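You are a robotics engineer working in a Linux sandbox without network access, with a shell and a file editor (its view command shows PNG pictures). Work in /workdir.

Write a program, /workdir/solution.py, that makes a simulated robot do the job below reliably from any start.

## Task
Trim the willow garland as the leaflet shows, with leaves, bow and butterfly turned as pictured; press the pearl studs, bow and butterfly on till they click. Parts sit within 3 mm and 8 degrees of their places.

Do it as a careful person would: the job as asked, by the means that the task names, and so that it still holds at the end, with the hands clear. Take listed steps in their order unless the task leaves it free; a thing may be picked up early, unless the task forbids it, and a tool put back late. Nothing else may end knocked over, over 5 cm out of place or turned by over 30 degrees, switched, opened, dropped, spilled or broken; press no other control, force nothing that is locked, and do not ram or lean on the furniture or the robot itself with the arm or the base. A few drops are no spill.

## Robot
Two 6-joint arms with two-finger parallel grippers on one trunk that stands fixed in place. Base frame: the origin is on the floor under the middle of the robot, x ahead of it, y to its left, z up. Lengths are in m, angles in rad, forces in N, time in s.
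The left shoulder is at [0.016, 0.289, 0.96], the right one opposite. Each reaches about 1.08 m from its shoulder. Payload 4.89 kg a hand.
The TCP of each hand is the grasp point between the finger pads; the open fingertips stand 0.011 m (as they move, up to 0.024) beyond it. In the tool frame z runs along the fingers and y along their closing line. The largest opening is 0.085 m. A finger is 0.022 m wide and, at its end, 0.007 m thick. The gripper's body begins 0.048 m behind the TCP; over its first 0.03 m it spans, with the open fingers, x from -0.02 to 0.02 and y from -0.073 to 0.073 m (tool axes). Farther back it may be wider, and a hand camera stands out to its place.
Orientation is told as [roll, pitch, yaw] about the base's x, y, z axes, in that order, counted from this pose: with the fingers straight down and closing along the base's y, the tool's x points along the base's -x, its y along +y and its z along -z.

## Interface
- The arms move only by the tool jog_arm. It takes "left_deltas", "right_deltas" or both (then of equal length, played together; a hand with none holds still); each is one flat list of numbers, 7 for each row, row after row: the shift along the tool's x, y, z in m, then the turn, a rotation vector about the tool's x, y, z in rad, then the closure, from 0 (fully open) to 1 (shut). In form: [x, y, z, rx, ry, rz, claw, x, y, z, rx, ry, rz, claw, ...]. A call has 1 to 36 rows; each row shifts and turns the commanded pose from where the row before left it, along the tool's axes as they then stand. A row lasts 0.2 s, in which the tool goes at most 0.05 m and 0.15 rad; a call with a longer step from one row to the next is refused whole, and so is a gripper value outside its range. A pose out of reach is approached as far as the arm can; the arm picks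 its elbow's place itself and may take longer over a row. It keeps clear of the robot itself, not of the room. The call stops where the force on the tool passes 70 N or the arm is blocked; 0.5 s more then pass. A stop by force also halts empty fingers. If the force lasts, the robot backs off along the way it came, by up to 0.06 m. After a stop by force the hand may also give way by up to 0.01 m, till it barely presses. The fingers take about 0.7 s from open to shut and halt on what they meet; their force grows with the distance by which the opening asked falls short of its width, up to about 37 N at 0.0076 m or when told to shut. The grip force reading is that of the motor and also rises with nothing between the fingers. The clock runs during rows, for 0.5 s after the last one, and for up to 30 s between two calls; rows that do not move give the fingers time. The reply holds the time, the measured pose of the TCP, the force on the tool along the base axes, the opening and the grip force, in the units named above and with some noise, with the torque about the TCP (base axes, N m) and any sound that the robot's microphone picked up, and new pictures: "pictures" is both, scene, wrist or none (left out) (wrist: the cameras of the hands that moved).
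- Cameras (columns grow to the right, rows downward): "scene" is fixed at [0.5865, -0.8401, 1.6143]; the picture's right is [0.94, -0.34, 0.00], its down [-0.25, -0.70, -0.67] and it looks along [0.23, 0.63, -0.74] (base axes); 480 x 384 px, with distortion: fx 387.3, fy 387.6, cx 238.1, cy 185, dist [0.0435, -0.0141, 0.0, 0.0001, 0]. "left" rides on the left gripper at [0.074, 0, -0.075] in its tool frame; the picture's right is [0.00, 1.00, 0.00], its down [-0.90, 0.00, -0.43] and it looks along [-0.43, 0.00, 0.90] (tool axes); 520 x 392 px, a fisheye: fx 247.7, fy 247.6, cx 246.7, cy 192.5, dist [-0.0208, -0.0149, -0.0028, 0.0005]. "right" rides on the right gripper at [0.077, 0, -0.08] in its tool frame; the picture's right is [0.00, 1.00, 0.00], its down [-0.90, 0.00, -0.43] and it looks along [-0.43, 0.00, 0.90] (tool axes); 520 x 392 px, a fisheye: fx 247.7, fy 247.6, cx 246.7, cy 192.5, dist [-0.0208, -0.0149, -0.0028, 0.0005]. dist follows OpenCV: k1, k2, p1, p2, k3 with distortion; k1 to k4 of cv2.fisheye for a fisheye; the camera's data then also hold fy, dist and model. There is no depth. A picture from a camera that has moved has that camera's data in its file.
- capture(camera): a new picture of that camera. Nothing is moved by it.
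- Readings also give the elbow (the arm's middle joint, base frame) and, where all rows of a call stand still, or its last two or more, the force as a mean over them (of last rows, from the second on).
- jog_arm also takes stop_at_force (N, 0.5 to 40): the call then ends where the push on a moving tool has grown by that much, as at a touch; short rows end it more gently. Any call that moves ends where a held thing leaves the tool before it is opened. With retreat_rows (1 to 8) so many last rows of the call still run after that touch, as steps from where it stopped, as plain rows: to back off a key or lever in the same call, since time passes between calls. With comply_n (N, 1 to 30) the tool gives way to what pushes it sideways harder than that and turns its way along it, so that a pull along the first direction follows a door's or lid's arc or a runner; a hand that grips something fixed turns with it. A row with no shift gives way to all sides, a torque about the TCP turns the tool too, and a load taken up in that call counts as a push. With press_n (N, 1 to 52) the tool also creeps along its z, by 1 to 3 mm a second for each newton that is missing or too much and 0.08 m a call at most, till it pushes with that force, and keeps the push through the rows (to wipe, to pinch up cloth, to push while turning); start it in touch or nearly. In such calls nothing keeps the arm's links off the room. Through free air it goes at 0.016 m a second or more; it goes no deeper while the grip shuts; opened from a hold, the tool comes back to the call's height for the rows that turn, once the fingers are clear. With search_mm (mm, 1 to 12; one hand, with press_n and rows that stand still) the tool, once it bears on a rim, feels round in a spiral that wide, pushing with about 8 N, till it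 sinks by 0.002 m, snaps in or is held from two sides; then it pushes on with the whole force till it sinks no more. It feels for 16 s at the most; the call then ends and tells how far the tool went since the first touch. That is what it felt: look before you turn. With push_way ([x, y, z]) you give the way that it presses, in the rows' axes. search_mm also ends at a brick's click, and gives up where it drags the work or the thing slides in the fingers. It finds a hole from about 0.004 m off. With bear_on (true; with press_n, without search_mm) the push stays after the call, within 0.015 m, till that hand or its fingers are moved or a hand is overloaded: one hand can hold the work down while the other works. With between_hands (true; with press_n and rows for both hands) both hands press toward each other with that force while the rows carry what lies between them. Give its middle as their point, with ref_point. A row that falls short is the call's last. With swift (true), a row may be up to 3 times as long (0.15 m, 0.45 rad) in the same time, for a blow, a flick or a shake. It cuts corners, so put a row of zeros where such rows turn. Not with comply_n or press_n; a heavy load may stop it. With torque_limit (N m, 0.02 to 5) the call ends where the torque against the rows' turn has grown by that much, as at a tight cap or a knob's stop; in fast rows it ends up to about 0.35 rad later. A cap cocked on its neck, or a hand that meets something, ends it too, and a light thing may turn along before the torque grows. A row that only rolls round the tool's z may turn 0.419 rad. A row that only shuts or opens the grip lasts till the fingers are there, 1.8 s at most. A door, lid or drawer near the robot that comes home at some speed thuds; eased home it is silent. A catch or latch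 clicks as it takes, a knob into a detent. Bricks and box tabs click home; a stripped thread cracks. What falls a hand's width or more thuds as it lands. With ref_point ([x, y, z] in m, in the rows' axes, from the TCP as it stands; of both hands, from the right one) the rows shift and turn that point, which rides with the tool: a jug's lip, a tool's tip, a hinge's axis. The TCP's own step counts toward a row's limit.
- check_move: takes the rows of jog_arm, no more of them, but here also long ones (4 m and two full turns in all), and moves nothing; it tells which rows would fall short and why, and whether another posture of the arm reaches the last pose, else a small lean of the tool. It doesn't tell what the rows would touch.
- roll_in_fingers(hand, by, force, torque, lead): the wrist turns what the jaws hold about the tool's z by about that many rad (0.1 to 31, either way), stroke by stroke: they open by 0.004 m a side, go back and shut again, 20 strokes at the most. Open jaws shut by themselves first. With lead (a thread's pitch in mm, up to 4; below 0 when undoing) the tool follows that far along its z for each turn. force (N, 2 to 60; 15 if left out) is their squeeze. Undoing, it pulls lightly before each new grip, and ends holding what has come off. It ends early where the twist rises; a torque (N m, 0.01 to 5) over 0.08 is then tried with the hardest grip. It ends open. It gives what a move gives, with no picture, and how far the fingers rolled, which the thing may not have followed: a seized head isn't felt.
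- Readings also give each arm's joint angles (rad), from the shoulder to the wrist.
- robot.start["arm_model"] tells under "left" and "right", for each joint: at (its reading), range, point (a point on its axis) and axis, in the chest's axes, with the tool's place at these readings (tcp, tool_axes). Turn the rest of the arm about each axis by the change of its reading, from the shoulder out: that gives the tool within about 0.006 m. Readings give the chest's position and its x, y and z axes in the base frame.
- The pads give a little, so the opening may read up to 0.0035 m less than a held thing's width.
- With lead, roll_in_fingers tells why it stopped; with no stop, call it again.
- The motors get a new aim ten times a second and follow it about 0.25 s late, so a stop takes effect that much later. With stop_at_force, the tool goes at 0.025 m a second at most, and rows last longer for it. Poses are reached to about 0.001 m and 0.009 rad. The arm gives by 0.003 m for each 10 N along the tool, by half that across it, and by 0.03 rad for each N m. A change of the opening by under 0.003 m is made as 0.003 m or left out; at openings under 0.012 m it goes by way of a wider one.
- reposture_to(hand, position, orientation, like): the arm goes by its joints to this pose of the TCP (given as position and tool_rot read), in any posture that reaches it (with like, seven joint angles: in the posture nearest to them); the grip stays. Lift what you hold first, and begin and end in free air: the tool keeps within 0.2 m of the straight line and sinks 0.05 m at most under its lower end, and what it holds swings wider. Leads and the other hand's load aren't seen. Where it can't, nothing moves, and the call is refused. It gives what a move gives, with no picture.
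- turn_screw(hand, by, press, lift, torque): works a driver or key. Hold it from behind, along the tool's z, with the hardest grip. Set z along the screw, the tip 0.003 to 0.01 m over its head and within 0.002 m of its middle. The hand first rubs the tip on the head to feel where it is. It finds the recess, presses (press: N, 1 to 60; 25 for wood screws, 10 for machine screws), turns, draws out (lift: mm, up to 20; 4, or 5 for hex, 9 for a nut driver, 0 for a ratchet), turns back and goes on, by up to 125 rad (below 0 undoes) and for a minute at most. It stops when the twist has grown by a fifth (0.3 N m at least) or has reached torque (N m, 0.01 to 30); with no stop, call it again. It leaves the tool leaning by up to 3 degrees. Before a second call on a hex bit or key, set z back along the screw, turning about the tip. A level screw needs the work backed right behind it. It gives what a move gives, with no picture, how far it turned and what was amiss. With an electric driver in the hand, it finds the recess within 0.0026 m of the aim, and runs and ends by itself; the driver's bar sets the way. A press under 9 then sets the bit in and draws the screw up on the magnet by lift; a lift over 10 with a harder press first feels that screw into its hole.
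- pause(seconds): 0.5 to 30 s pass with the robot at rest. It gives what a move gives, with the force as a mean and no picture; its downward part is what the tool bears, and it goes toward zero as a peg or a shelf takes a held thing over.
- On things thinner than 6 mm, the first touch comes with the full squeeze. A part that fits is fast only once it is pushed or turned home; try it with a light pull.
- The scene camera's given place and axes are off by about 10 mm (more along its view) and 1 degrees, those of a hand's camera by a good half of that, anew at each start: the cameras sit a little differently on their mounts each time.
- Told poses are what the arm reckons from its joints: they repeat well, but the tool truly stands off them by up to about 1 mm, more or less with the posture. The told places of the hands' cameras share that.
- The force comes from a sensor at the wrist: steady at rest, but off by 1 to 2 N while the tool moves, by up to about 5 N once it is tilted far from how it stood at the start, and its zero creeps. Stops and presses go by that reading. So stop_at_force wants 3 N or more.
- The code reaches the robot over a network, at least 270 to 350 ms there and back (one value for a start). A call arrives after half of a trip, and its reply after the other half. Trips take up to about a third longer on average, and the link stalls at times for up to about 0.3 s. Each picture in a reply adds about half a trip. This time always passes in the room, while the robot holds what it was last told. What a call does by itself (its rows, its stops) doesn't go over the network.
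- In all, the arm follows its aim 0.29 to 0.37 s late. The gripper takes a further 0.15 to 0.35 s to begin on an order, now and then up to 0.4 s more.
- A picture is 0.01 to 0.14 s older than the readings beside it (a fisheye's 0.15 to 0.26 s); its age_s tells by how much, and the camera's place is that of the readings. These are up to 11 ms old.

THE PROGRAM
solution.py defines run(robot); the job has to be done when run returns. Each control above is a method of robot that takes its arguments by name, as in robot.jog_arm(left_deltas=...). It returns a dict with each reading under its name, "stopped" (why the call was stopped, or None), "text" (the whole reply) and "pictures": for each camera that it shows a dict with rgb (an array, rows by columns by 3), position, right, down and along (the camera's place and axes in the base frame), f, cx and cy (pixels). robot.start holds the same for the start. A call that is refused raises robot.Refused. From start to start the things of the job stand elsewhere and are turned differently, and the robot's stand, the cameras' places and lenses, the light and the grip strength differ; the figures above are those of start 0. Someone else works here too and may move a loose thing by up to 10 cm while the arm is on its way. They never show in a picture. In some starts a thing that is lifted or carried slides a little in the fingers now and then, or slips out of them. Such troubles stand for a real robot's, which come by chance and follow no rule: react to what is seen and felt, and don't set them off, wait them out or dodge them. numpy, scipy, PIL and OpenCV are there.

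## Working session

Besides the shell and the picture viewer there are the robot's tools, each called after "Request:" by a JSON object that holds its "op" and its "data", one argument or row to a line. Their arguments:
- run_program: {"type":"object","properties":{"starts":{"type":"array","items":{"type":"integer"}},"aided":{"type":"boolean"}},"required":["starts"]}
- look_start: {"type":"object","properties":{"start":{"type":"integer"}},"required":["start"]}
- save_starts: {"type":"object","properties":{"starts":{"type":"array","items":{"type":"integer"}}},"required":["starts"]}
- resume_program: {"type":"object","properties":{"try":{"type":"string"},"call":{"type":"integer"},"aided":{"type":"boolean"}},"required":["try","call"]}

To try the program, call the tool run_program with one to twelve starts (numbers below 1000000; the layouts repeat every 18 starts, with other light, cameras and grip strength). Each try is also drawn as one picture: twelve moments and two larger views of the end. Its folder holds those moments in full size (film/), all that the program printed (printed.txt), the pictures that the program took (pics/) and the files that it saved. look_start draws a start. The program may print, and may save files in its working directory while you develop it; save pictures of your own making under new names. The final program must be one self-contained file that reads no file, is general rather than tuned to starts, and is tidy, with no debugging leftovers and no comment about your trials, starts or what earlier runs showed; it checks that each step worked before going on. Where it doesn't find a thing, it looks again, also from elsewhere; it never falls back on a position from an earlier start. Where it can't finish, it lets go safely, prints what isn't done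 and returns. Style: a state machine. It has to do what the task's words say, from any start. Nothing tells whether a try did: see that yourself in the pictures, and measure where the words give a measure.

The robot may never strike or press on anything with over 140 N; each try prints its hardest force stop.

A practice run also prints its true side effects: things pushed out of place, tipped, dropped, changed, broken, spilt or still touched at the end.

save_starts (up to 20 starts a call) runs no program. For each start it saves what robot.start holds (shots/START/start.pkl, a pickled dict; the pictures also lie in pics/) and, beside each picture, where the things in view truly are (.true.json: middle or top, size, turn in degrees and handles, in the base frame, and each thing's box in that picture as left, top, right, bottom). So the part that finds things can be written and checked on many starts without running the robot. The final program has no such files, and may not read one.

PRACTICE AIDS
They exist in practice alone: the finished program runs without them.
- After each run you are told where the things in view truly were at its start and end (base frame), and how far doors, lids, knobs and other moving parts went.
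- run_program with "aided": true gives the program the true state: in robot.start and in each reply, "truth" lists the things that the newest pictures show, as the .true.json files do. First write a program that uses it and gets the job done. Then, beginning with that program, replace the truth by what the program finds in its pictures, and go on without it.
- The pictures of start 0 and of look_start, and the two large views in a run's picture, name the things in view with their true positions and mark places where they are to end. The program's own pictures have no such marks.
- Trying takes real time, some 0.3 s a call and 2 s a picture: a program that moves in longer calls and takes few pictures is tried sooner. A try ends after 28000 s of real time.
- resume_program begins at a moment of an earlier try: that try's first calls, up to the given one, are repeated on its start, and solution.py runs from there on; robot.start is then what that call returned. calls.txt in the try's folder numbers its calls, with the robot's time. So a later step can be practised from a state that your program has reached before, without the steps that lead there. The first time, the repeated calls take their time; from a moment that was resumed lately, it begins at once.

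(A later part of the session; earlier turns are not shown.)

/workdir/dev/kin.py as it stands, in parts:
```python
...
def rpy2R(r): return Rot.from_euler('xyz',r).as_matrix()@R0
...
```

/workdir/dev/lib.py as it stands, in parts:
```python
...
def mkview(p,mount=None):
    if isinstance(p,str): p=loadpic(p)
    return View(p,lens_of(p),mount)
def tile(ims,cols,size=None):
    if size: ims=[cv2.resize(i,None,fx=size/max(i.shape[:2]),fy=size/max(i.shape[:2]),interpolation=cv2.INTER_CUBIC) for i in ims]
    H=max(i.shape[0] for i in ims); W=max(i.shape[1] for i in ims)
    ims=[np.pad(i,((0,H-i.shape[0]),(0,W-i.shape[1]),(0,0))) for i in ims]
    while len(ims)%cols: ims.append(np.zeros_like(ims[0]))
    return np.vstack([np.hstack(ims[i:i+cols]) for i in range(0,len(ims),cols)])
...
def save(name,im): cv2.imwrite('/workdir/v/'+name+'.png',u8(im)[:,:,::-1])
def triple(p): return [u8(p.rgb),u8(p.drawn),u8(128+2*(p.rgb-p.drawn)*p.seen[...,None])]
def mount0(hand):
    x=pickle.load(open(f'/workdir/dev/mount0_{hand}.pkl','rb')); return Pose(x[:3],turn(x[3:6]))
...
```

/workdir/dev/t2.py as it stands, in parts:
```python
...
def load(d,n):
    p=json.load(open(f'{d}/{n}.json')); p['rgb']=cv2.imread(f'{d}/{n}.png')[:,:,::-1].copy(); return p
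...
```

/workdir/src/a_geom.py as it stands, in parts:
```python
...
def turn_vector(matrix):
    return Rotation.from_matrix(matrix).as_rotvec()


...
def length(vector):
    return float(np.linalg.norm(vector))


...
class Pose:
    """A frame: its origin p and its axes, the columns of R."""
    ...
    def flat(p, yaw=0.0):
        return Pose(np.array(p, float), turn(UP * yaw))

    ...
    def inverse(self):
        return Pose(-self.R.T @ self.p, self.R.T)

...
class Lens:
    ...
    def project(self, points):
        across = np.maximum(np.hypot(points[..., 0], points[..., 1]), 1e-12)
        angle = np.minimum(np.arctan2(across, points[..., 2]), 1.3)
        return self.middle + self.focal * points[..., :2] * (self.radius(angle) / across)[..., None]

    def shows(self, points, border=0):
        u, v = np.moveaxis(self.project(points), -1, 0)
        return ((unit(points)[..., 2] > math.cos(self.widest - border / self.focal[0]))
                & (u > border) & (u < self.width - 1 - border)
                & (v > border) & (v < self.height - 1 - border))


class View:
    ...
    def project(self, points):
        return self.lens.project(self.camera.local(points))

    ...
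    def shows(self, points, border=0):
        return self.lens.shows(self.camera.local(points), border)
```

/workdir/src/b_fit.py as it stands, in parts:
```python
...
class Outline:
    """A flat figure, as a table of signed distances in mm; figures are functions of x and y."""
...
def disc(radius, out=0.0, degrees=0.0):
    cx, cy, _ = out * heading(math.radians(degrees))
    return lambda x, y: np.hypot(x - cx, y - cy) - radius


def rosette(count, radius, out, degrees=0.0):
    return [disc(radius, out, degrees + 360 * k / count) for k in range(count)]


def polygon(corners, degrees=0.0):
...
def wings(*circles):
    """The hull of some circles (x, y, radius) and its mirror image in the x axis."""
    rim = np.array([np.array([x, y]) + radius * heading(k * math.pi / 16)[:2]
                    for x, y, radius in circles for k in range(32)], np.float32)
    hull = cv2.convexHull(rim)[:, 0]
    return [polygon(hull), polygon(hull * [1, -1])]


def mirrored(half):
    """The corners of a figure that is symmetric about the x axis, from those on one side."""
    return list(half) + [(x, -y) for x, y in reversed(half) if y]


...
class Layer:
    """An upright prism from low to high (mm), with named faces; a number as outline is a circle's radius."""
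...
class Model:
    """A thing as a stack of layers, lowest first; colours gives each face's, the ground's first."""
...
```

```bash
cd /workdir; cat dev/kin.py; cat dev/t5.py; cat dev/t7.py; cat dev/e3.py; cat dev/mont.py
```

```text
import numpy as np, cv2, math
from scipy.spatial.transform import Rotation as Rot
R0=np.diag([-1.,1.,-1.])
def rv(v): return Rot.from_rotvec(v).as_matrix()
def rpy2R(r): return Rot.from_euler('xyz',r).as_matrix()@R0
def R2rpy(R): return Rot.from_matrix(R@R0.T).as_euler('xyz')
def Rz(a): return rv([0,0,a])
def Ry(a): return rv([0,a,0])
def rays(pic,uv):
    uv=np.asarray(uv,float).reshape(-1,1,2)
    K=np.array([[pic['f'],0,pic['cx']],[0,pic['fy'],pic['cy']],[0,0,1]])
    D=np.array(pic['dist'],float)
    n=(cv2.fisheye.undistortPoints(uv,K,D) if pic['model']=='fisheye' else cv2.undistortPoints(uv,K,D)).reshape(-1,2)
    C=np.array([pic['right'],pic['down'],pic['along']]).T
    d=np.c_[n,np.ones(len(n))]@C.T
    return d/np.linalg.norm(d,axis=1)[:,None]
def onplane(pic,uv,z):
    d=rays(pic,uv); p=np.array(pic['position'])
    return p+d*((z-p[2])/d[:,2])[:,None]
def project(pic,P):
    C=np.array([pic['right'],pic['down'],pic['along']]).T
    c=(np.asarray(P,float)-np.array(pic['position']))@C
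    D=pic['dist']
    r=np.hypot(c[...,0],c[...,1])+1e-12
    if pic['model']=='fisheye':
        t=np.arctan2(r,c[...,2]); t2=t*t
        s=t*(1+t2*(D[0]+t2*(D[1]+t2*(D[2]+t2*D[3]))))/r
    else:
        t2=(r/c[...,2])**2
        s=(1+t2*(D[0]+t2*(D[1]+t2*D[4])))/c[...,2]
    return np.stack([pic['cx']+pic['f']*s*c[...,0],pic['cy']+pic['fy']*s*c[...,1]],-1)
class Chain:
    def __init__(s,m,chest):
        s.at=np.array(m['at']); s.pt=np.array(m['point'])+chest; s.ax=np.array(m['axis']); s.rng=np.array(m['range'])
        s.tcp=np.array(m['tcp'])+chest; s.R=np.array(m['tool_axes']).T
        s.idx=[0,1,3,4,5,6]
    def fk(s,q):
        R=np.eye(3); t=np.zeros(3); P=[];A=[]
        for i in s.idx:
            a=s.ax[i]/np.linalg.norm(s.ax[i])
            P.append(R@s.pt[i]+t); A.append(R@a)
            Q=rv(a*(q[i]-s.at[i]))
            t=R@(s.pt[i]-Q@s.pt[i])+t; R=R@Q
        return R@s.tcp+t,R@s.R,np.array(P),np.array(A)
    def ik(s,p,R,q0=None):
        q=np.array(s.at if q0 is None else q0,float)
        for _ in range(100):
            pp,RR,P,A=s.fk(q)
            e=np.r_[p-pp,Rot.from_matrix(R@RR.T).as_rotvec()]
            if np.linalg.norm(e)<1e-5: return q
            J=np.r_[np.cross(A,pp-P).T,A.T]
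            dq=np.linalg.solve(J.T@J+1e-5*np.eye(6),J.T@e)
            dq*=min(1,0.3/np.abs(dq).max())
            q[s.idx]+=dq; q=np.clip(q,s.rng[:,0],s.rng[:,1])
        return None
exec(open('/workdir/dev/lib.py').read())
log=pickle.load(open('runs/004_start0/log.pkl','rb'))
W=dict(ground=(100,78,62),rim=(150,115,70),disc=(205,170,118),shaft=(160,122,72),tip=(215,180,128))
PEG=Model(Layer(12,-4,0,'disc','rim'),Layer(2.75,0,21,'tip','shaft'),Layer(2.2,21,28,'tip','shaft'),**W)
st=(Layer(11,-4,0,'disc','rim'),Layer(4.5,0,7,'tip','shaft'))
OR=Model(*st,**{**W,'disc':(235,125,55),'rim':(180,85,35)}); TE=Model(*st,**{**W,'disc':(45,160,160),'rim':(25,105,105)})
mod=lambda k: {0:OR,4:TE}.get(k,PEG)
def seat(ring,k,r=0.1): return ring@Pose.flat(r*heading(k*math.pi/4))
for hand in ('right','left'):
    views=[mkview(o['pictures'][hand]) for o in log if o['tag']=='ring' and o['hand']==hand]
    x=np.zeros(14)
    ring0=Pose.flat([0.794,-0.095,0.775],math.radians(13))
    def unpack(x): return Pose(x[:3],turn(x[3:6])),ring0.moved(x[6:12]),0.1+x[12]
    for it,blurs in enumerate([(1.5,0),(1.5,0),(0,)]):
        mount,ring,r=unpack(x); obs=[]; ims=[]; t0=time.time(); sc=[]
        for i,v in enumerate(views):
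            v.camera=v.told@mount
            for k in range(8):
                s=seat(ring,k,r)
                if not v.shows(s.p,15) or v.project(s.p)[1]>235: continue
                if it==0: l,s=seek(v,mod(k),s,25); sc.append(l)
                f,pt=fit([v],mod(k),s,across_sight(v,s.p),blurs=blurs)
                obs.append((i,k,v.project(f.p)))
                if i in(0,2): ims+=triple(pt[0])
        def res(x):
            mount,ring,r=unpack(x)
            return np.concatenate([(views[i].lens.project((views[i].told@mount).local(seat(ring,k,r).p))-views[i].lens.middle)*(1+x[13])+views[i].lens.middle-uv for i,k,uv in obs])
        for ff in ((0,1) if it==2 else (0,)):
            s=least_squares(lambda y:np.r_[res(y),y[13]*(1e5 if not ff else 0)],x,loss='cauchy',f_scale=[2,.5,.5][it],x_scale=0.001); e=res(s.x)
            if not ff: x=s.x
            print(hand,len(obs),'med %.3f rms %.3f'%(np.median(np.abs(e)),e.std()),'x mm/mrad',s.x*1000,'%.1f'%(time.time()-t0))
        if sc: print(np.sort(sc))
    e=res(x).reshape(-1,2)
    for i in range(len(views)):
        ee=np.array([q for q,o in zip(e,obs) if o[0]==i]); print(i,len(ee),ee.mean(0),ee.std(0))
    for k in range(8):
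        ee=np.array([q for q,o in zip(e,obs) if o[1]==k]); print('seat',k,len(ee),ee.std(0))
    pickle.dump((x[:6]),open(f'dev/mount0_{hand}.pkl','wb'))
    if hand=='right': save('a',tile(ims,12,130))
exec(open('/workdir/dev/lib.py').read())
from kin import rpy2R
log=pickle.load(open('runs/004_start0/log.pkl','rb'))
for hand in ('right','left'):
    T=[]
    for o in log:
        if o['hand']!=hand: continue
        tool=Pose(np.array(o[hand+'_position']),rpy2R(o[hand+'_tool_rot'])); v=mkview(o['pictures'][hand]); c=tool.inverse()@v.told
        T.append(np.r_[c.p*1000,turn_vector(c.R)])
    T=np.array(T); print(hand,T.mean(0),T.std(0)*[1,1,1,1000,1000,1000]); 
    if hand=='right': seat=Pose(T.mean(0)[:3]/1000,turn(T.mean(0)[3:]))
log=pickle.load(open('runs/003_start0/log.pkl','rb'))
ims=[]
for tag,o in log:
    if tag[0]!='pic' or tag[1] in (0.06,0.0): continue
    w=tag[1]*1000+0.3; v=mkview(o['pictures']['right'],mount0('right')); tool=v.told@seat.inverse()
    tip=np.interp(w,[0,20,40,60,85],[23.8,24,22.6,18.7,10.9])
    im=cv2.resize(u8(255*(v.rgb/255)**0.7)[200:392,70:450],None,fx=4,fy=4,interpolation=cv2.INTER_CUBIC)
    for s in (1,-1):
        for (x,y0,y1,z0,z1,col) in ((11,0,7,0,37.5,(255,0,0)),(7.5,7,13.5,6,37.5,(0,255,0)),(13.5,4,38,37,46,(0,120,255))):
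            P=np.array([[a*x,s*(w/2+b),tip-c] for a in (1,-1) for b in (y0,y1) for c in (z0,z1)])*MM
            uv=(v.project(tool.place(P))-[70,200]+0.5)*4-0.5
            for i in range(8):
                for b in (1,2,4):
                    if i&b: cv2.line(im,tuple(np.round(uv[i]).astype(int)),tuple(np.round(uv[i^b]).astype(int)),col,1)
    ims.append(im[:520])
save('a',tile(ims,1))
def run(robot):
    L=Hand(robot,'left'); R=Hand(robot,'right')
    log=[]
    def view(h,tag,tgt,yaw,tilt,dist,off=0.0):
        # put tgt on the ray that leans `off` from the optical axis (negative: away from the fingers)
        Rt=ori(yaw,tilt); a=0.444+off
        p=np.array(tgt)-Rt@(np.array([0.077,0,-0.08])+dist*np.array([-np.sin(a),0,np.cos(a)]))
        if abs(yaw-R2rpy(h.cR)[2])>2: h.go((h.cp+p)/2+[0,0,0.02],ori((yaw+R2rpy(h.cR)[2])/2,0))
        o=h.go(p,Rt,wait=3,pictures='wrist'); o['tag']=tag; o['hand']=h.n; log.append(o); pickle.dump(log,open('log.pkl','wb'))
    c=[0.794,-0.095,0.775]
    for h,base in ((R,0.3),(L,-0.5)):
        for yaw,tilt,dist,off in ((0,0,0.24,-0.25),(0,0.4,0.22,0),(1.2,0,0.22,-0.1),(2.4,-0.1,0.22,-0.15),(1.2,0.3,0.26,0.1),(0,-0.15,0.2,0),(-1.2,0,0.22,-0.1),(-2.3,-0.1,0.22,-0.15),(-1.2,0.2,0.2,0)):
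            view(h,'ring',c,base+yaw,tilt,dist,off)
        if h is R:
            view(h,'ring',c,0.3,0,0.22,0)
            view(h,'seat',[0.742,-0.18,0.785],0.3,0.55,0.115,-0.35)
            view(h,'seat',[0.697,-0.117,0.78],0.3,0.55,0.115,-0.35)
            h.go([0.75,-0.3,0.9],ori(0))
            for tag,t in (('leaf',[0.712,-0.31,0.745]),('fly',[0.873,-0.355,0.745]),('flower',[0.847,-0.43,0.745]),('pearl',[0.785,-0.564,0.745]),('frill',[0.955,-0.534,0.745])):
                if tag=='frill':
                    for yaw,tilt,dist,off in ((0,0.2,0.135,-0.1),(1.5,0,0.13,-0.3),(2.6,-0.3,0.135,-0.1)): view(h,tag,t,yaw,tilt,dist,off)
                else:
                    for yaw,tilt,dist,off in ((0,0,0.125,-0.44),(0,0.45,0.14,0),(1.5,0.45,0.14,0)): view(h,tag,t,yaw,tilt,dist,off)
            h.go([0.8,-0.45,0.95],ori(1.3)); h.go([0.55,-0.45,1.0],ori(0))
        else:
            h.go([0.75,0.15,0.95],ori(-0.5))
            for yaw,tilt,dist,off in ((0,0,0.125,-0.44),(0,0.45,0.14,0),(-1.5,0.45,0.14,0),(1.0,0.45,0.14,0)): view(h,'bow',[0.783,0.225,0.745],yaw,tilt,dist,off)
            for yaw,tilt,dist,off in ((0,0,0.125,-0.44),(0,0.6,0.14,-0.1)): view(h,'frill',[0.666,0.257,0.745],yaw,tilt,dist,off)
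            for yaw,tilt,dist,off in ((0,0.6,0.125,-0.1),): view(h,'pearl',[0.858,0.164,0.745],yaw,tilt,dist,off)
import sys,cv2,numpy as np,glob,os
# usage: mont.py out cols scale [rot] files...
out=sys.argv[1]; cols=int(sys.argv[2]); sc=float(sys.argv[3]); fs=sys.argv[4:]
rot=False; crop=None
if fs[0]=='rot': rot=True; fs=fs[1:]
if fs[0].startswith('crop='): crop=[int(x) for x in fs[0][5:].split(',')]; fs=fs[1:]
ims=[]
for f in fs:
    im=cv2.imread(f)
    if crop: im=im[crop[1]:crop[3],crop[0]:crop[2]]
    if rot: im=im[::-1,::-1]
    im=cv2.resize(im,None,fx=sc,fy=sc,interpolation=cv2.INTER_CUBIC if sc>1 else cv2.INTER_AREA)
    cv2.putText(im,os.path.basename(f)[:-4],(3,14),0,0.5,(0,255,255),1); ims.append(im)
H=max(i.shape[0] for i in ims); W=max(i.shape[1] for i in ims)
ims=[np.pad(i,((0,H-i.shape[0]),(0,W-i.shape[1]),(0,0))) for i in ims]
while len(ims)%cols: ims.append(np.zeros_like(ims[0]))
cv2.imwrite(out,np.vstack([np.hstack(ims[i:i+cols]) for i in range(0,len(ims),cols)]))
```

```bash
cd /workdir; sed -i '2i sys.path.insert(0,"/workdir/dev")' dev/lib.py; python dev/t7.py; ls start0/pics runs/002_start0/pics runs/003_start0/pics runs/004_start0/pics | tr '\n' ' '
```

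```text
right [ 77.134  -0.107 -80.311  -0.348  -0.348   1.542] [0.276 0.515 0.223 0.992 1.237 0.792]
left [ 74.565  -0.255 -75.367  -0.348  -0.348   1.542] [0.299 0.327 0.186 1.04  1.133 0.755]
runs/002_start0/pics: 000_left.json 000_left.png 000_right.json 000_right.png 000_scene.json 000_scene.png 004_right.json 004_right.png 007_right.json 007_right.png 009_right.json 009_right.png 012_right.json 012_right.png 014_right.json 014_right.png 017_right.json 017_right.png 019_right.json 019_right.png 022_right.json 022_right.png 024_right.json 024_right.png 027_right.json 027_right.png 031_right.json 031_right.png 033_right.json 033_right.png 036_right.json 036_right.png 038_right.json 038_right.png 042_left.json 042_left.png 045_left.json 045_left.png 047_left.json 047_left.png 050_left.json 050_left.png 052_left.json 052_left.png 056_left.json 056_left.png 058_left.json 058_left.png  runs/003_start0/pics: 000_left.json 000_left.png 000_right.json 000_right.png 000_scene.json 000_scene.png 008_right.json 008_right.png 009_right.json 009_right.png 011_right.json 011_right.png 063_right.json 063_right.png 069_right.json 069_right.png 075_right.json 075_right.png 082_right.json 082_right.png 088_right.json 088_right.png  runs/004_start0/pics: 000_left.json 000_left.png 000_right.json 000_right.png 000_scene.json 000_scene.png 001_right.json 001_right.png 002_right.json 002_right.png 004_right.json 004_right.png 005_right.json 005_right.png 007_right.json 007_right.png 008_right.json 008_right.png 010_right.json 010_right.png 011_right.json 011_right.png 013_right.json 013_right.png 014_right.json 014_right.png 016_right.json 016_right.png 017_right.json 017_right.png 020_right.json 020_right.png 021_right.json 021_right.png 023_right.json 023_right.png 024_right.json 024_right.png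 026_right.json 026_right.png 027_right.json 027_right.png 029_right.json 029_right.png 030_right.json 030_right.png 032_right.json 032_right.png 033_right.json 033_right.png 035_right.json 035_right.png 036_right.json 036_right.png 038_right.json 038_right.png 039_right.json 039_right.png 041_right.json 041_right.png 045_left.json 045_left.png 047_left.json 047_left.png 048_left.json 048_left.png 050_left.json 050_left.png 051_left.json 051_left.png 053_left.json 053_left.png 054_left.json 054_left.png 056_left.json 056_left.png 057_left.json 057_left.png 060_left.json 060_left.png 061_left.json 061_left.png 063_left.json 063_left.png 066_left.json 066_left.png 067_left.json 067_left.png 068_left.json 068_left.png 070_left.json 070_left.png  start0/pics: 000_left.json 000_left.png 000_right.json 000_right.png 000_scene.json 000_scene.png 
```

View /workdir/v/a.png

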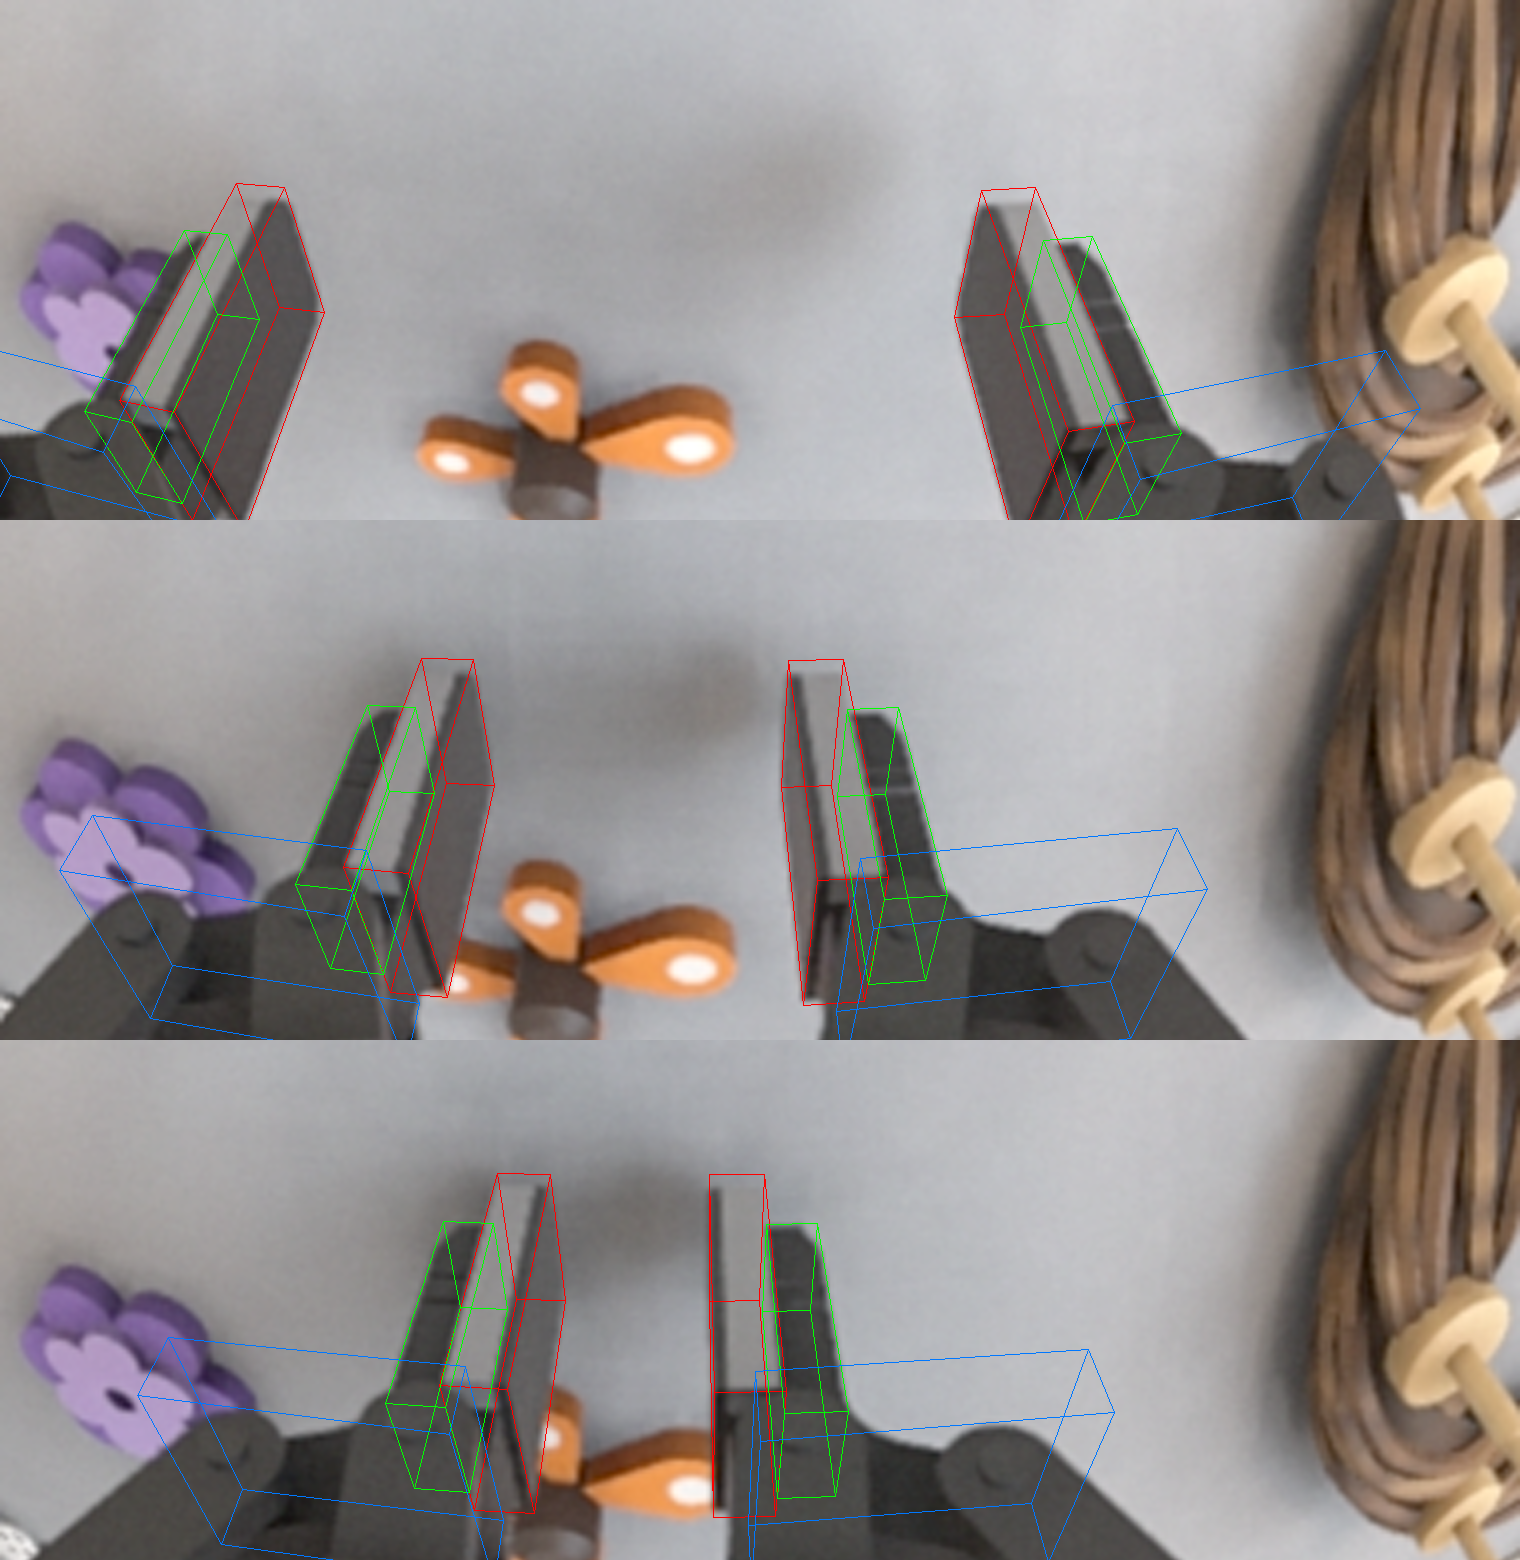

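View /workdir/start0/pics/000_scene.png

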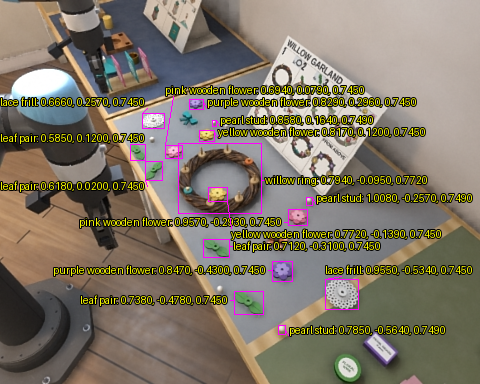

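```bash
cd /workdir; cat > dev/t8.py <<'E'
exec(open('/workdir/dev/lib.py').read())
from kin import rpy2R
log=pickle.load(open('runs/004_start0/log.pkl','rb'))
for o in log[:34]:
    hand=o['hand']
    tool=Pose(np.array(o[hand+'_position']),rpy2R(o[hand+'_tool_rot'])); v=mkview(o['pictures'][hand]); c=tool.inverse()@v.told
    print(hand,c.p*1000,turn_vector(c.R)*1000, o[hand+'_tool_rot'], o[hand+'_position'],o['pictures'][hand]['position'])
print(log[3]['text']); print(log[3].keys()); print({k:v for k,v in log[3]['pictures']['right'].items() if k!='rgb'})
E
python dev/t8.py; ls v pics
```

```text
right [ 77.454  -0.236 -80.302] [-347.23  -349.496 1542.063] [0.004, 0.0, 0.297] [0.8226, -0.0861, 0.9297] [ 0.749 -0.109  1.01 ]
right [ 77.438   0.052 -80.406] [-347.709 -349.354 1542.627] [0.0, -0.401, 0.297] [0.734, -0.1136, 0.8774] [ 0.636 -0.144  0.921]
right [ 77.338   0.548 -80.101] [-348.644 -347.304 1543.025] [-0.002, 0.0, 1.501] [0.7935, -0.0919, 0.9016] [ 0.787 -0.169  0.982]
right [ 76.612   0.726 -80.384] [-349.735 -347.902 1543.678] [0.002, 0.101, 2.702] [0.7704, -0.0834, 0.9034] [ 0.832 -0.113  0.991]
right [ 76.896   0.524 -80.419] [-348.031 -346.433 1543.258] [0.0, -0.299, 1.501] [0.7867, -0.1917, 0.8934] [ 0.779 -0.289  0.948]
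right [ 77.403   0.127 -79.902] [-348.316 -349.312 1541.916] [-0.003, 0.152, 0.297] [0.7992, -0.0934, 0.8753] [ 0.738 -0.112  0.966]
right [ 76.99   -0.896 -80.2  ] [-348.078 -350.841 1541.169] [0.0, 0.0, -0.901] [0.7957, -0.0965, 0.9018] [ 0.747 -0.037  0.982]
right [ 76.339  -0.096 -80.417] [-349.393 -350.547 1542.388] [-0.002, 0.098, -2.0] [0.7823, -0.1183, 0.9031] [ 0.811 -0.056  0.991]
right [ 76.813  -0.95  -80.452] [-347.487 -350.205 1541.568] [-0.005, -0.201, -0.9] [0.7759, -0.072, 0.8715] [ 0.719 -0.001  0.935]
right [ 77.204  -0.348 -79.846] [-348.502 -348.3   1541.933] [0.0, 0.002, 0.3] [0.7766, -0.1003, 0.893] [ 0.703 -0.123  0.973]
right [ 76.786  -0.191 -80.743] [-347.206 -346.703 1541.354] [0.0, -0.55, 0.3] [0.7779, -0.1687, 0.8483] [ 0.675 -0.201  0.877]
right [ 77.313  -0.448 -80.343] [-348.704 -348.366 1541.316] [0.0, -0.548, 0.3] [0.7335, -0.1059, 0.8431] [ 0.631 -0.138  0.871]
right [ 77.298  -0.449 -80.201] [-347.095 -349.763 1541.341] [0.002, 0.0, -0.004] [0.7882, -0.3094, 0.7893] [ 0.711 -0.31   0.87 ]
right [ 76.845  -0.253 -79.895] [-346.418 -350.388 1542.394] [0.002, -0.454, -0.003] [0.7063, -0.3102, 0.7939] [ 0.602 -0.31   0.832]
right [ 77.308   0.456 -80.223] [-349.224 -347.806 1543.961] [-0.002, -0.452, 1.503] [0.7111, -0.3153, 0.7934] [ 0.703 -0.42   0.832]
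right [ 77.404  -0.272 -80.201] [-347.805 -348.762 1542.6  ] [0.003, 0.0, 0.005] [0.9491, -0.3553, 0.7892] [ 0.872 -0.356  0.869]
right [ 76.95   -0.901 -80.586] [-347.817 -346.595 1541.627] [-0.004, -0.449, 0.005] [0.8676, -0.3552, 0.7932] [ 0.763 -0.356  0.832]
right [ 77.115   0.124 -80.23 ] [-349.371 -347.341 1542.894] [0.005, -0.45, 1.501] [0.8725, -0.3603, 0.7933] [ 0.866 -0.464  0.832]
right [ 77.403  -0.21  -80.414] [-347.037 -349.839 1541.804] [-0.003, 0.005, 0.003] [0.9233, -0.4298, 0.7891] [ 0.846 -0.43   0.87 ]
right [ 76.994  -0.553 -80.721] [-347.605 -347.153 1541.562] [-0.002, -0.449, 0.002] [0.8422, -0.4302, 0.793] [ 0.738 -0.431  0.832]
right [ 77.281   0.626 -80.421] [-347.981 -347.84  1543.503] [0.0, -0.45, 1.505] [0.8463, -0.4351, 0.7933] [ 0.839 -0.539  0.832]
right [ 77.161  -0.367 -80.245] [-347.727 -348.658 1542.568] [-0.004, 0.002, 0.002] [0.8618, -0.5639, 0.7892] [ 0.785 -0.564  0.87 ]
right [ 77.174  -0.756 -80.257] [-348.918 -348.035 1541.322] [-0.002, -0.45, 0.001] [0.7806, -0.564, 0.7932] [ 0.676 -0.565  0.832]
right [ 77.403   0.301 -80.686] [-348.395 -348.259 1542.91 ] [0.0, -0.447, 1.501] [0.7851, -0.5691, 0.793] [ 0.777 -0.673  0.832]
right [ 77.264  -0.678 -80.376] [-347.439 -348.091 1541.809] [-0.002, -0.197, 0.002] [0.9764, -0.5329, 0.7959] [ 0.885 -0.534  0.86 ]
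right [ 77.341   0.437 -80.132] [-348.564 -347.447 1541.902] [0.002, -0.003, 1.506] [0.9591, -0.4756, 0.7926] [ 0.954 -0.553  0.873]
right [ 77.084   0.802 -80.309] [-351.225 -347.621 1543.232] [-0.002, 0.298, 2.606] [0.9176, -0.511, 0.7797] [ 0.96  -0.537  0.879]
left [ 74.73   -0.384 -75.124] [-348.202 -348.758 1542.191] [-0.004, -0.003, -0.457] [0.7984, -0.0913, 0.9365] [ 0.731 -0.058  1.011]
left [ 74.473  -0.37  -75.244] [-349.494 -349.452 1541.634] [0.002, -0.399, -0.458] [0.7385, -0.0676, 0.8776] [ 0.65  -0.025  0.918]
left [ 74.912  -0.394 -75.549] [-347.993 -348.504 1542.463] [-0.007, 0.002, 0.738] [0.7959, -0.093, 0.902] [ 0.741 -0.143  0.978]
left [ 74.685   0.535 -75.655] [-349.193 -346.391 1543.08 ] [0.0, 0.101, 1.939] [0.7851, -0.0709, 0.9034] [ 0.809 -0.133  0.986]
left [ 74.829  -0.088 -75.505] [-348.52  -347.666 1542.329] [-0.002, -0.297, 0.74] [0.7224, -0.1603, 0.8937] [ 0.653 -0.223  0.944]
left [ 74.704  -0.435 -75.172] [-346.997 -349.389 1542.529] [0.046, 0.04, -0.166] [0.7803, -0.1118, 0.8799] [ 0.709 -0.104  0.958]
left [ 74.238  -0.395 -75.142] [-349.458 -350.078 1541.18 ] [0.117, 0.007, -1.374] [0.7858, -0.095, 0.9036] [ 0.762 -0.025  0.979]
time: 14.1
left_position: [0.5484, 0.1161, 1.022]
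left_tool_rot: [0.0, 0.0, 0.0]
left_ft_force: [0.1, 1.0, -0.4]
left_mean force: [0.18, 0.81, -0.37]
left_wrist_torque: [-0.13, -0.02, -0.01]
left_gripper_width: 0.0852
left_gripper_force: 0.0
left_joint angles: [0.321, 0.199, 0.0, 1.663, 1.862, 1.571, 0.321]
left_elbow: [0.137, 0.3871, 1.377]
right_position: [0.7704, -0.0834, 0.9034]
right_tool_rot: [0.002, 0.101, 2.702]
right_ft_force: [0.2, -0.1, -0.4]
right_mean force: [0.27, -0.18, -0.35]
right_wrist_torque: [0.03, 0.03, -0.01]
right_gripper_width: 0.0852
right_gripper_force: 0.1
right_joint angles: [0.293, 0.754, 0.0, 1.164, 1.991, 1.641, -2.41]
right_elbow: [0.3361, -0.3289, 1.2699]
right joints allow a turn about the tool's z of: [5.411, -0.524]
chest position: [-0.0002, 0.0001, 0.9599]
chest axes: [[1.0, 0.0, 0.0], [0.0, 1.0, 0.0], [0.0, 0.0, 1.0]]
dict_keys(['stopped', 'text', 'time', 'left_position', 'left_tool_rot', 'left_ft_force', 'left_mean force', 'left_wrist_torque', 'left_gripper_width', 'left_gripper_force', 'left_joint angles', 'left_elbow', 'right_position', 'right_tool_rot', 'right_ft_force', 'right_mean force', 'right_wrist_torque', 'right_gripper_width', 'right_gripper_force', 'right_joint angles', 'right_elbow', "right joints allow a turn about the tool's z of", 'chest position', 'chest axes', 'pictures', 'tag', 'hand'])
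{'position': array([ 0.832, -0.113,  0.991]), 'right': array([-0.427, -0.904,  0.003]), 'down': array([-0.851,  0.403,  0.337]), 'along': array([-0.306,  0.141, -0.942]), 'f': 247.7, 'cx': 246.7, 'cy': 192.5, 'fy': 247.6, 'dist': array([-0.021, -0.015, -0.003,  0.001]), 'model': 'fisheye', 'age_s': 0.178}
pics:

v:
a.png
b.png
m0.png
m1.png
m2.png
```

```bash
cd /workdir; cat > src/c_things.py <<'E'


# ---------------------------------------------------------------- the kit (sizes in mm)

def flower_model(edge, petal, wall, heart):
    return Model(Layer(Outline(disc(17), *rosette(6, 9, 17)), 0, 6.4, "petal", "edge"),
                 Layer(Outline(disc(11.7), *rosette(6, 6.3, 11.7, 30)), 6.4, 10, "heart", "wall"),
                 Layer(3.2, 10, 10, "hole"),
                 ground=MAT, edge=edge, petal=petal, wall=wall, heart=heart, hole=np.multiply(edge, 0.5))


def stub_model(radius, rim, top):
    return Model(Layer(12, -6.5, 0, "disc", "rim"), Layer(radius, 0, 8.3, "tip", "shaft"),
                 ground=WILLOW, rim=rim, disc=top, shaft=(136, 101, 62), tip=(205, 171, 126))


MAT, WILLOW = (140, 142, 147), (106, 90, 78)
PEG = Model(Layer(12, -6.5, 0, "disc", "rim"), Layer(3, 0, 21.3, "tip", "shaft"),
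            Layer(2.2, 21.3, 29, "tip", "shaft"),
            ground=WILLOW, rim=(111, 81, 50), disc=(192, 155, 110), shaft=(136, 101, 62), tip=(205, 171, 126))
ORANGE_SEAT = stub_model(3.9, (173, 84, 34), (229, 123, 58))
TEAL_SEAT = stub_model(5.0, (29, 97, 90), (50, 139, 138))

BLADE = polygon(mirrored([(0, 0), (5, 5.5), (10, 10.3), (14.5, 12.75), (19.5, 13.8), (25, 12.8), (31, 9.8),
                          (37, 5.2), (43, 0)]))
LEAF_MODEL = Model(Layer(Outline(lambda x, y: BLADE(abs(x), y)), 0, 4.6, "blade", "edge"),
                   Layer(10, 0, 10.8, "hub", "wall"), Layer(3.3, 10.8, 10.8, "hole"),
                   ground=MAT, edge=(40, 63, 34), blade=(92, 150, 81), wall=(48, 81, 40), hub=(98, 160, 88),
                   hole=(15, 37, 11))
FRILL_MODEL = Model(Layer(Outline(disc(32.5), *rosette(18, 5.5, 32.5)), 0, 3.7, "lace", "edge"),
                    Layer(Outline(*rosette(18, 1.92, 32.95), *rosette(18, 2.09, 26.96, 10),
                                  *rosette(18, 1.54, 20.46)), 3.7, 3.7, "eye"),
                    Layer(10, 3.7, 10.6, "hub", "wall"), Layer(3.2, 10.6, 10.6, "eye"),
                    ground=MAT, edge=(98, 96, 96), lace=(215, 210, 207), eye=(55, 52, 49), wall=(141, 138, 136),
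                    hub=(220, 213, 209))
PEARL_MODEL = Model(Layer(7.45, 0, 11.3, "dome", "wall"), Layer(6.95, 11.3, 14.2, "dome", "brow"),
                    Layer(4.64, 14.2, 16.5, "dome"), Layer(2.2, 16.5, 17.9, "dome"),
                    ground=MAT, wall=(135, 130, 125), brow=(175, 170, 165), dome=(225, 220, 212))
BUTTERFLY_MODEL = Model(
    Layer(Outline(*wings((13.08, 19.97, 9.07), (-1.08, 6, 0), (3.89, 6, 0)),
                  *wings((-13.95, 14.91, 6.61), (-0.99, 6, 0), (-4.27, 5, 0))), 0.6, 7.6, "wing", "edge"),
    Layer(Outline(*wings((14.11, 20.93, 4.15)), *wings((-13.94, 14.91, 3.12))), 7.9, 7.9, "spot"),
    Layer(7.9, 0, 18.2, "body", "wall"), Layer(5.2, 18.2, 21, "body"),
    ground=MAT, edge=(91, 45, 23), wing=(212, 121, 69), spot=(241, 233, 229), wall=(45, 32, 28), body=(74, 64, 60))
BOW_MODEL = Model(
    Layer(Outline(*[polygon(mirrored([(5, 3.3), (33.6, 5.58), (28.67, 0)]), way) for way in (28.4, -28.4)]),
          0, 4.45, "tail", "edge"),
    Layer(Outline(*wings((2.82, 8, 0), (-1.69, 8, 0), (4.21, 27.63, 5.99), (-7.18, 27.48, 7.25))),
          0, 10.4, "loop", "edge"),
    Layer(9.9, 0, 17, "knot", "wall"), Layer(7, 17, 20.1, "knot"),
    ground=MAT, edge=(16, 54, 55), tail=(42, 103, 108), loop=(41, 131, 138), wall=(20, 70, 71), knot=(40, 125, 131))
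E
cat > dev/t9.py <<'E'
exec(open('/workdir/dev/lib.py').read())
log=pickle.load(open('runs/004_start0/log.pkl','rb'))
F=flower_model((80,55,120),(130,95,190),(120,100,160),(185,160,230))
ims=[]
T={t['name']+str(i):t for i,t in enumerate(json.load(open('shots/0/pics/000_scene.true.json')))} if 0 else None
print(open('shots/0/pics/000_scene.true.json').read()[:900])
def cols(p,m): return {f:tuple(np.round((p.rgb*(s**6*p.seen)[...,None]).sum((0,1))/((s**6*p.seen).sum()+1e-9)).astype(int).tolist()) for f,s in zip(m.faces,p.shares)}
for name,m,xy in (('purple',F,(0.847,-0.43)),('yellow',F,(0.772,-0.139)),('pinkR',F,(0.957,-0.293)),('pinkL',F,(0.694,0.079)),('yellowL',F,(0.817,0.12)),('pearl',PEARL_MODEL,(0.785,-0.564)),('pearl',PEARL_MODEL,(0.858,0.164))):
    vs=[mkview(o['pictures'][o['hand']],mount0(o['hand'])) for o in log]
    p=np.array([*xy,0.74]); vs=[v for v in vs if v.shows(p,40) and v.project(p)[1]<230]
    vs.sort(key=lambda v:length(v.camera.p-p))
    for v in vs[:3]:
        best=None
        for y in (0,0.35,0.7):
            f,pt=fit([v],m,Pose.flat(p,y),AXES[[0,1,5]])
            if best is None or pt[0].noise<best[1].noise: best=f,pt[0]
        f,pt=best
        print(name,f.p,round(math.degrees(f.yaw)),round(length(v.camera.p-p),3),cols(pt,m)); ims+=triple(pt)
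save('a',tile(ims,9,160))
E
python dev/t9.py
```

```text
{"time_s": 0.0, "things": [{"name": "willow ring", "centre": [0.794, -0.095, 0.772], "size": [0.246, 0.246, 0.063], "yaw": -77.0, "tilt": 0, "foot_top_z": [0.74, 0.803], "box": [178, 143, 261, 213]}, {"name": "leaf pair", "centre": [0.618, 0.02, 0.745], "size": [0.086, 0.027, 0.011], "yaw": 44.0, "tilt": 0, "foot_top_z": [0.74, 0.751], "box": [145, 161, 162, 180]}, {"name": "leaf pair", "centre": [0.585, 0.12, 0.745], "size": [0.086, 0.027, 0.011], "yaw": 104.0, "tilt": 0, "foot_top_z": [0.74, 0.751], "box": [130, 144, 145, 160]}, {"name": "leaf pair", "centre": [0.712, -0.31, 0.745], "size": [0.086, 0.027, 0.011], "yaw": -56.0, "tilt": 0, "foot_top_z": [0.74, 0.751], "box": [203, 239, 229, 257]}, {"name": "leaf pair", "centre": [0.738, -0.478, 0.745], "size": [0.086, 0.027, 0.011], "yaw": -58.0, "tilt": 0, "foot_top_z": [0.74, 0.751], "box": [234, 291, 263, 314]}, {"name": "lace frill",
purple [ 0.846 -0.43   0.74 ] 16 0.097 {'ground': (117, 117, 122), 'edge': (50, 39, 61), 'petal': (104, 83, 142), 'wall': (65, 49, 79), 'heart': (156, 134, 185), 'hole': (15, 10, 22)}
purple [ 0.846 -0.43   0.74 ] 16 0.13 {'ground': (136, 139, 146), 'edge': (107, 94, 143), 'petal': (121, 92, 177), 'wall': (148, 125, 190), 'heart': (183, 158, 226), 'hole': (17, 14, 33)}
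purple [ 0.846 -0.431  0.74 ] 16 0.145 {'ground': (132, 133, 139), 'edge': (60, 45, 86), 'petal': (104, 77, 149), 'wall': (83, 66, 111), 'heart': (159, 134, 192), 'hole': (51, 39, 70)}
yellow [ 0.772 -0.139  0.74 ] 50 0.178 {'ground': (149, 140, 133), 'edge': (105, 74, 24), 'petal': (230, 183, 61), 'wall': (138, 103, 28), 'heart': (254, 237, 140), 'hole': (108, 76, 17)}
yellow [ 0.771 -0.14   0.74 ] -10 0.196 {'ground': (127, 125, 126), 'edge': (86, 66, 23), 'petal': (211, 171, 49), 'wall': (114, 90, 22), 'heart': (247, 226, 126), 'hole': (89, 72, 18)}
yellow [ 0.772 -0.14   0.74 ] -10 0.218 {'ground': (143, 128, 116), 'edge': (104, 78, 53), 'petal': (184, 148, 84), 'wall': (144, 116, 64), 'heart': (247, 236, 152), 'hole': (100, 78, 21)}
pinkR [ 0.954 -0.293  0.74 ] -8 0.334 {'ground': (159, 159, 165), 'edge': (112, 57, 77), 'petal': (218, 118, 154), 'wall': (174, 103, 129), 'heart': (247, 186, 211), 'hole': (176, 119, 141)}
pinkR [ 0.954 -0.293  0.74 ] 52 0.364 {'ground': (136, 134, 139), 'edge': (114, 59, 76), 'petal': (186, 94, 125), 'wall': (160, 91, 111), 'heart': (214, 155, 176), 'hole': (103, 54, 71)}
pinkR [ 0.954 -0.293  0.74 ] 52 0.379 {'ground': (138, 137, 143), 'edge': (113, 59, 79), 'petal': (191, 98, 131), 'wall': (166, 95, 120), 'heart': (221, 158, 182), 'hole': (127, 71, 91)}
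pinkL [0.694 0.079 0.74 ] -6 0.256 {'ground': (176, 177, 184), 'edge': (99, 48, 60), 'petal': (238, 135, 174), 'wall': (138, 71, 90), 'heart': (254, 213, 235), 'hole': (101, 62, 77)}
pinkL [0.694 0.079 0.74 ] -6 0.287 {'ground': (204, 205, 213), 'edge': (117, 59, 74), 'petal': (251, 159, 203), 'wall': (174, 98, 122), 'heart': (255, 246, 254), 'hole': (99, 60, 76)}
pinkL [0.694 0.079 0.74 ] -6 0.294 {'ground': (176, 177, 185), 'edge': (98, 52, 66), 'petal': (241, 147, 185), 'wall': (158, 94, 118), 'heart': (254, 220, 240), 'hole': (87, 49, 64)}
yellowL [0.815 0.121 0.74 ] 63 0.158 {'ground': (97, 98, 100), 'edge': (61, 45, 13), 'petal': (137, 106, 31), 'wall': (75, 57, 17), 'heart': (172, 150, 77), 'hole': (57, 44, 8)}
yellowL [0.816 0.122 0.74 ] 3 0.212 {'ground': (151, 154, 161), 'edge': (104, 84, 33), 'petal': (225, 183, 52), 'wall': (142, 115, 33), 'heart': (253, 238, 132), 'hole': (97, 79, 20)}
yellowL [0.811 0.121 0.74 ] 63 0.29 {'ground': (159, 164, 173), 'edge': (117, 94, 35), 'petal': (210, 186, 88), 'wall': (161, 142, 64), 'heart': (222, 222, 161), 'hole': (204, 201, 132)}
pearl [ 0.785 -0.565  0.74 ] 40 0.129 {'ground': (186, 151, 107), 'wall': (212, 190, 162), 'brow': (239, 227, 212), 'dome': (234, 225, 213)}
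pearl [ 0.785 -0.565  0.74 ] 0 0.145 {'ground': (164, 138, 97), 'wall': (149, 133, 114), 'brow': (185, 172, 155), 'dome': (210, 197, 182)}
pearl [ 0.785 -0.565  0.74 ] 0 0.146 {'ground': (174, 159, 141), 'wall': (130, 111, 87), 'brow': (166, 150, 127), 'dome': (214, 203, 190)}
pearl [0.856 0.165 0.74 ] 20 0.138 {'ground': (104, 102, 102), 'wall': (112, 105, 98), 'brow': (156, 146, 137), 'dome': (184, 173, 162)}
pearl [0.854 0.163 0.74 ] 20 0.152 {'ground': (139, 143, 150), 'wall': (111, 106, 100), 'brow': (164, 157, 148), 'dome': (211, 206, 201)}
pearl [0.855 0.164 0.74 ] 40 0.186 {'ground': (108, 111, 118), 'wall': (102, 98, 93), 'brow': (151, 147, 141), 'dome': (182, 181, 180)}
```

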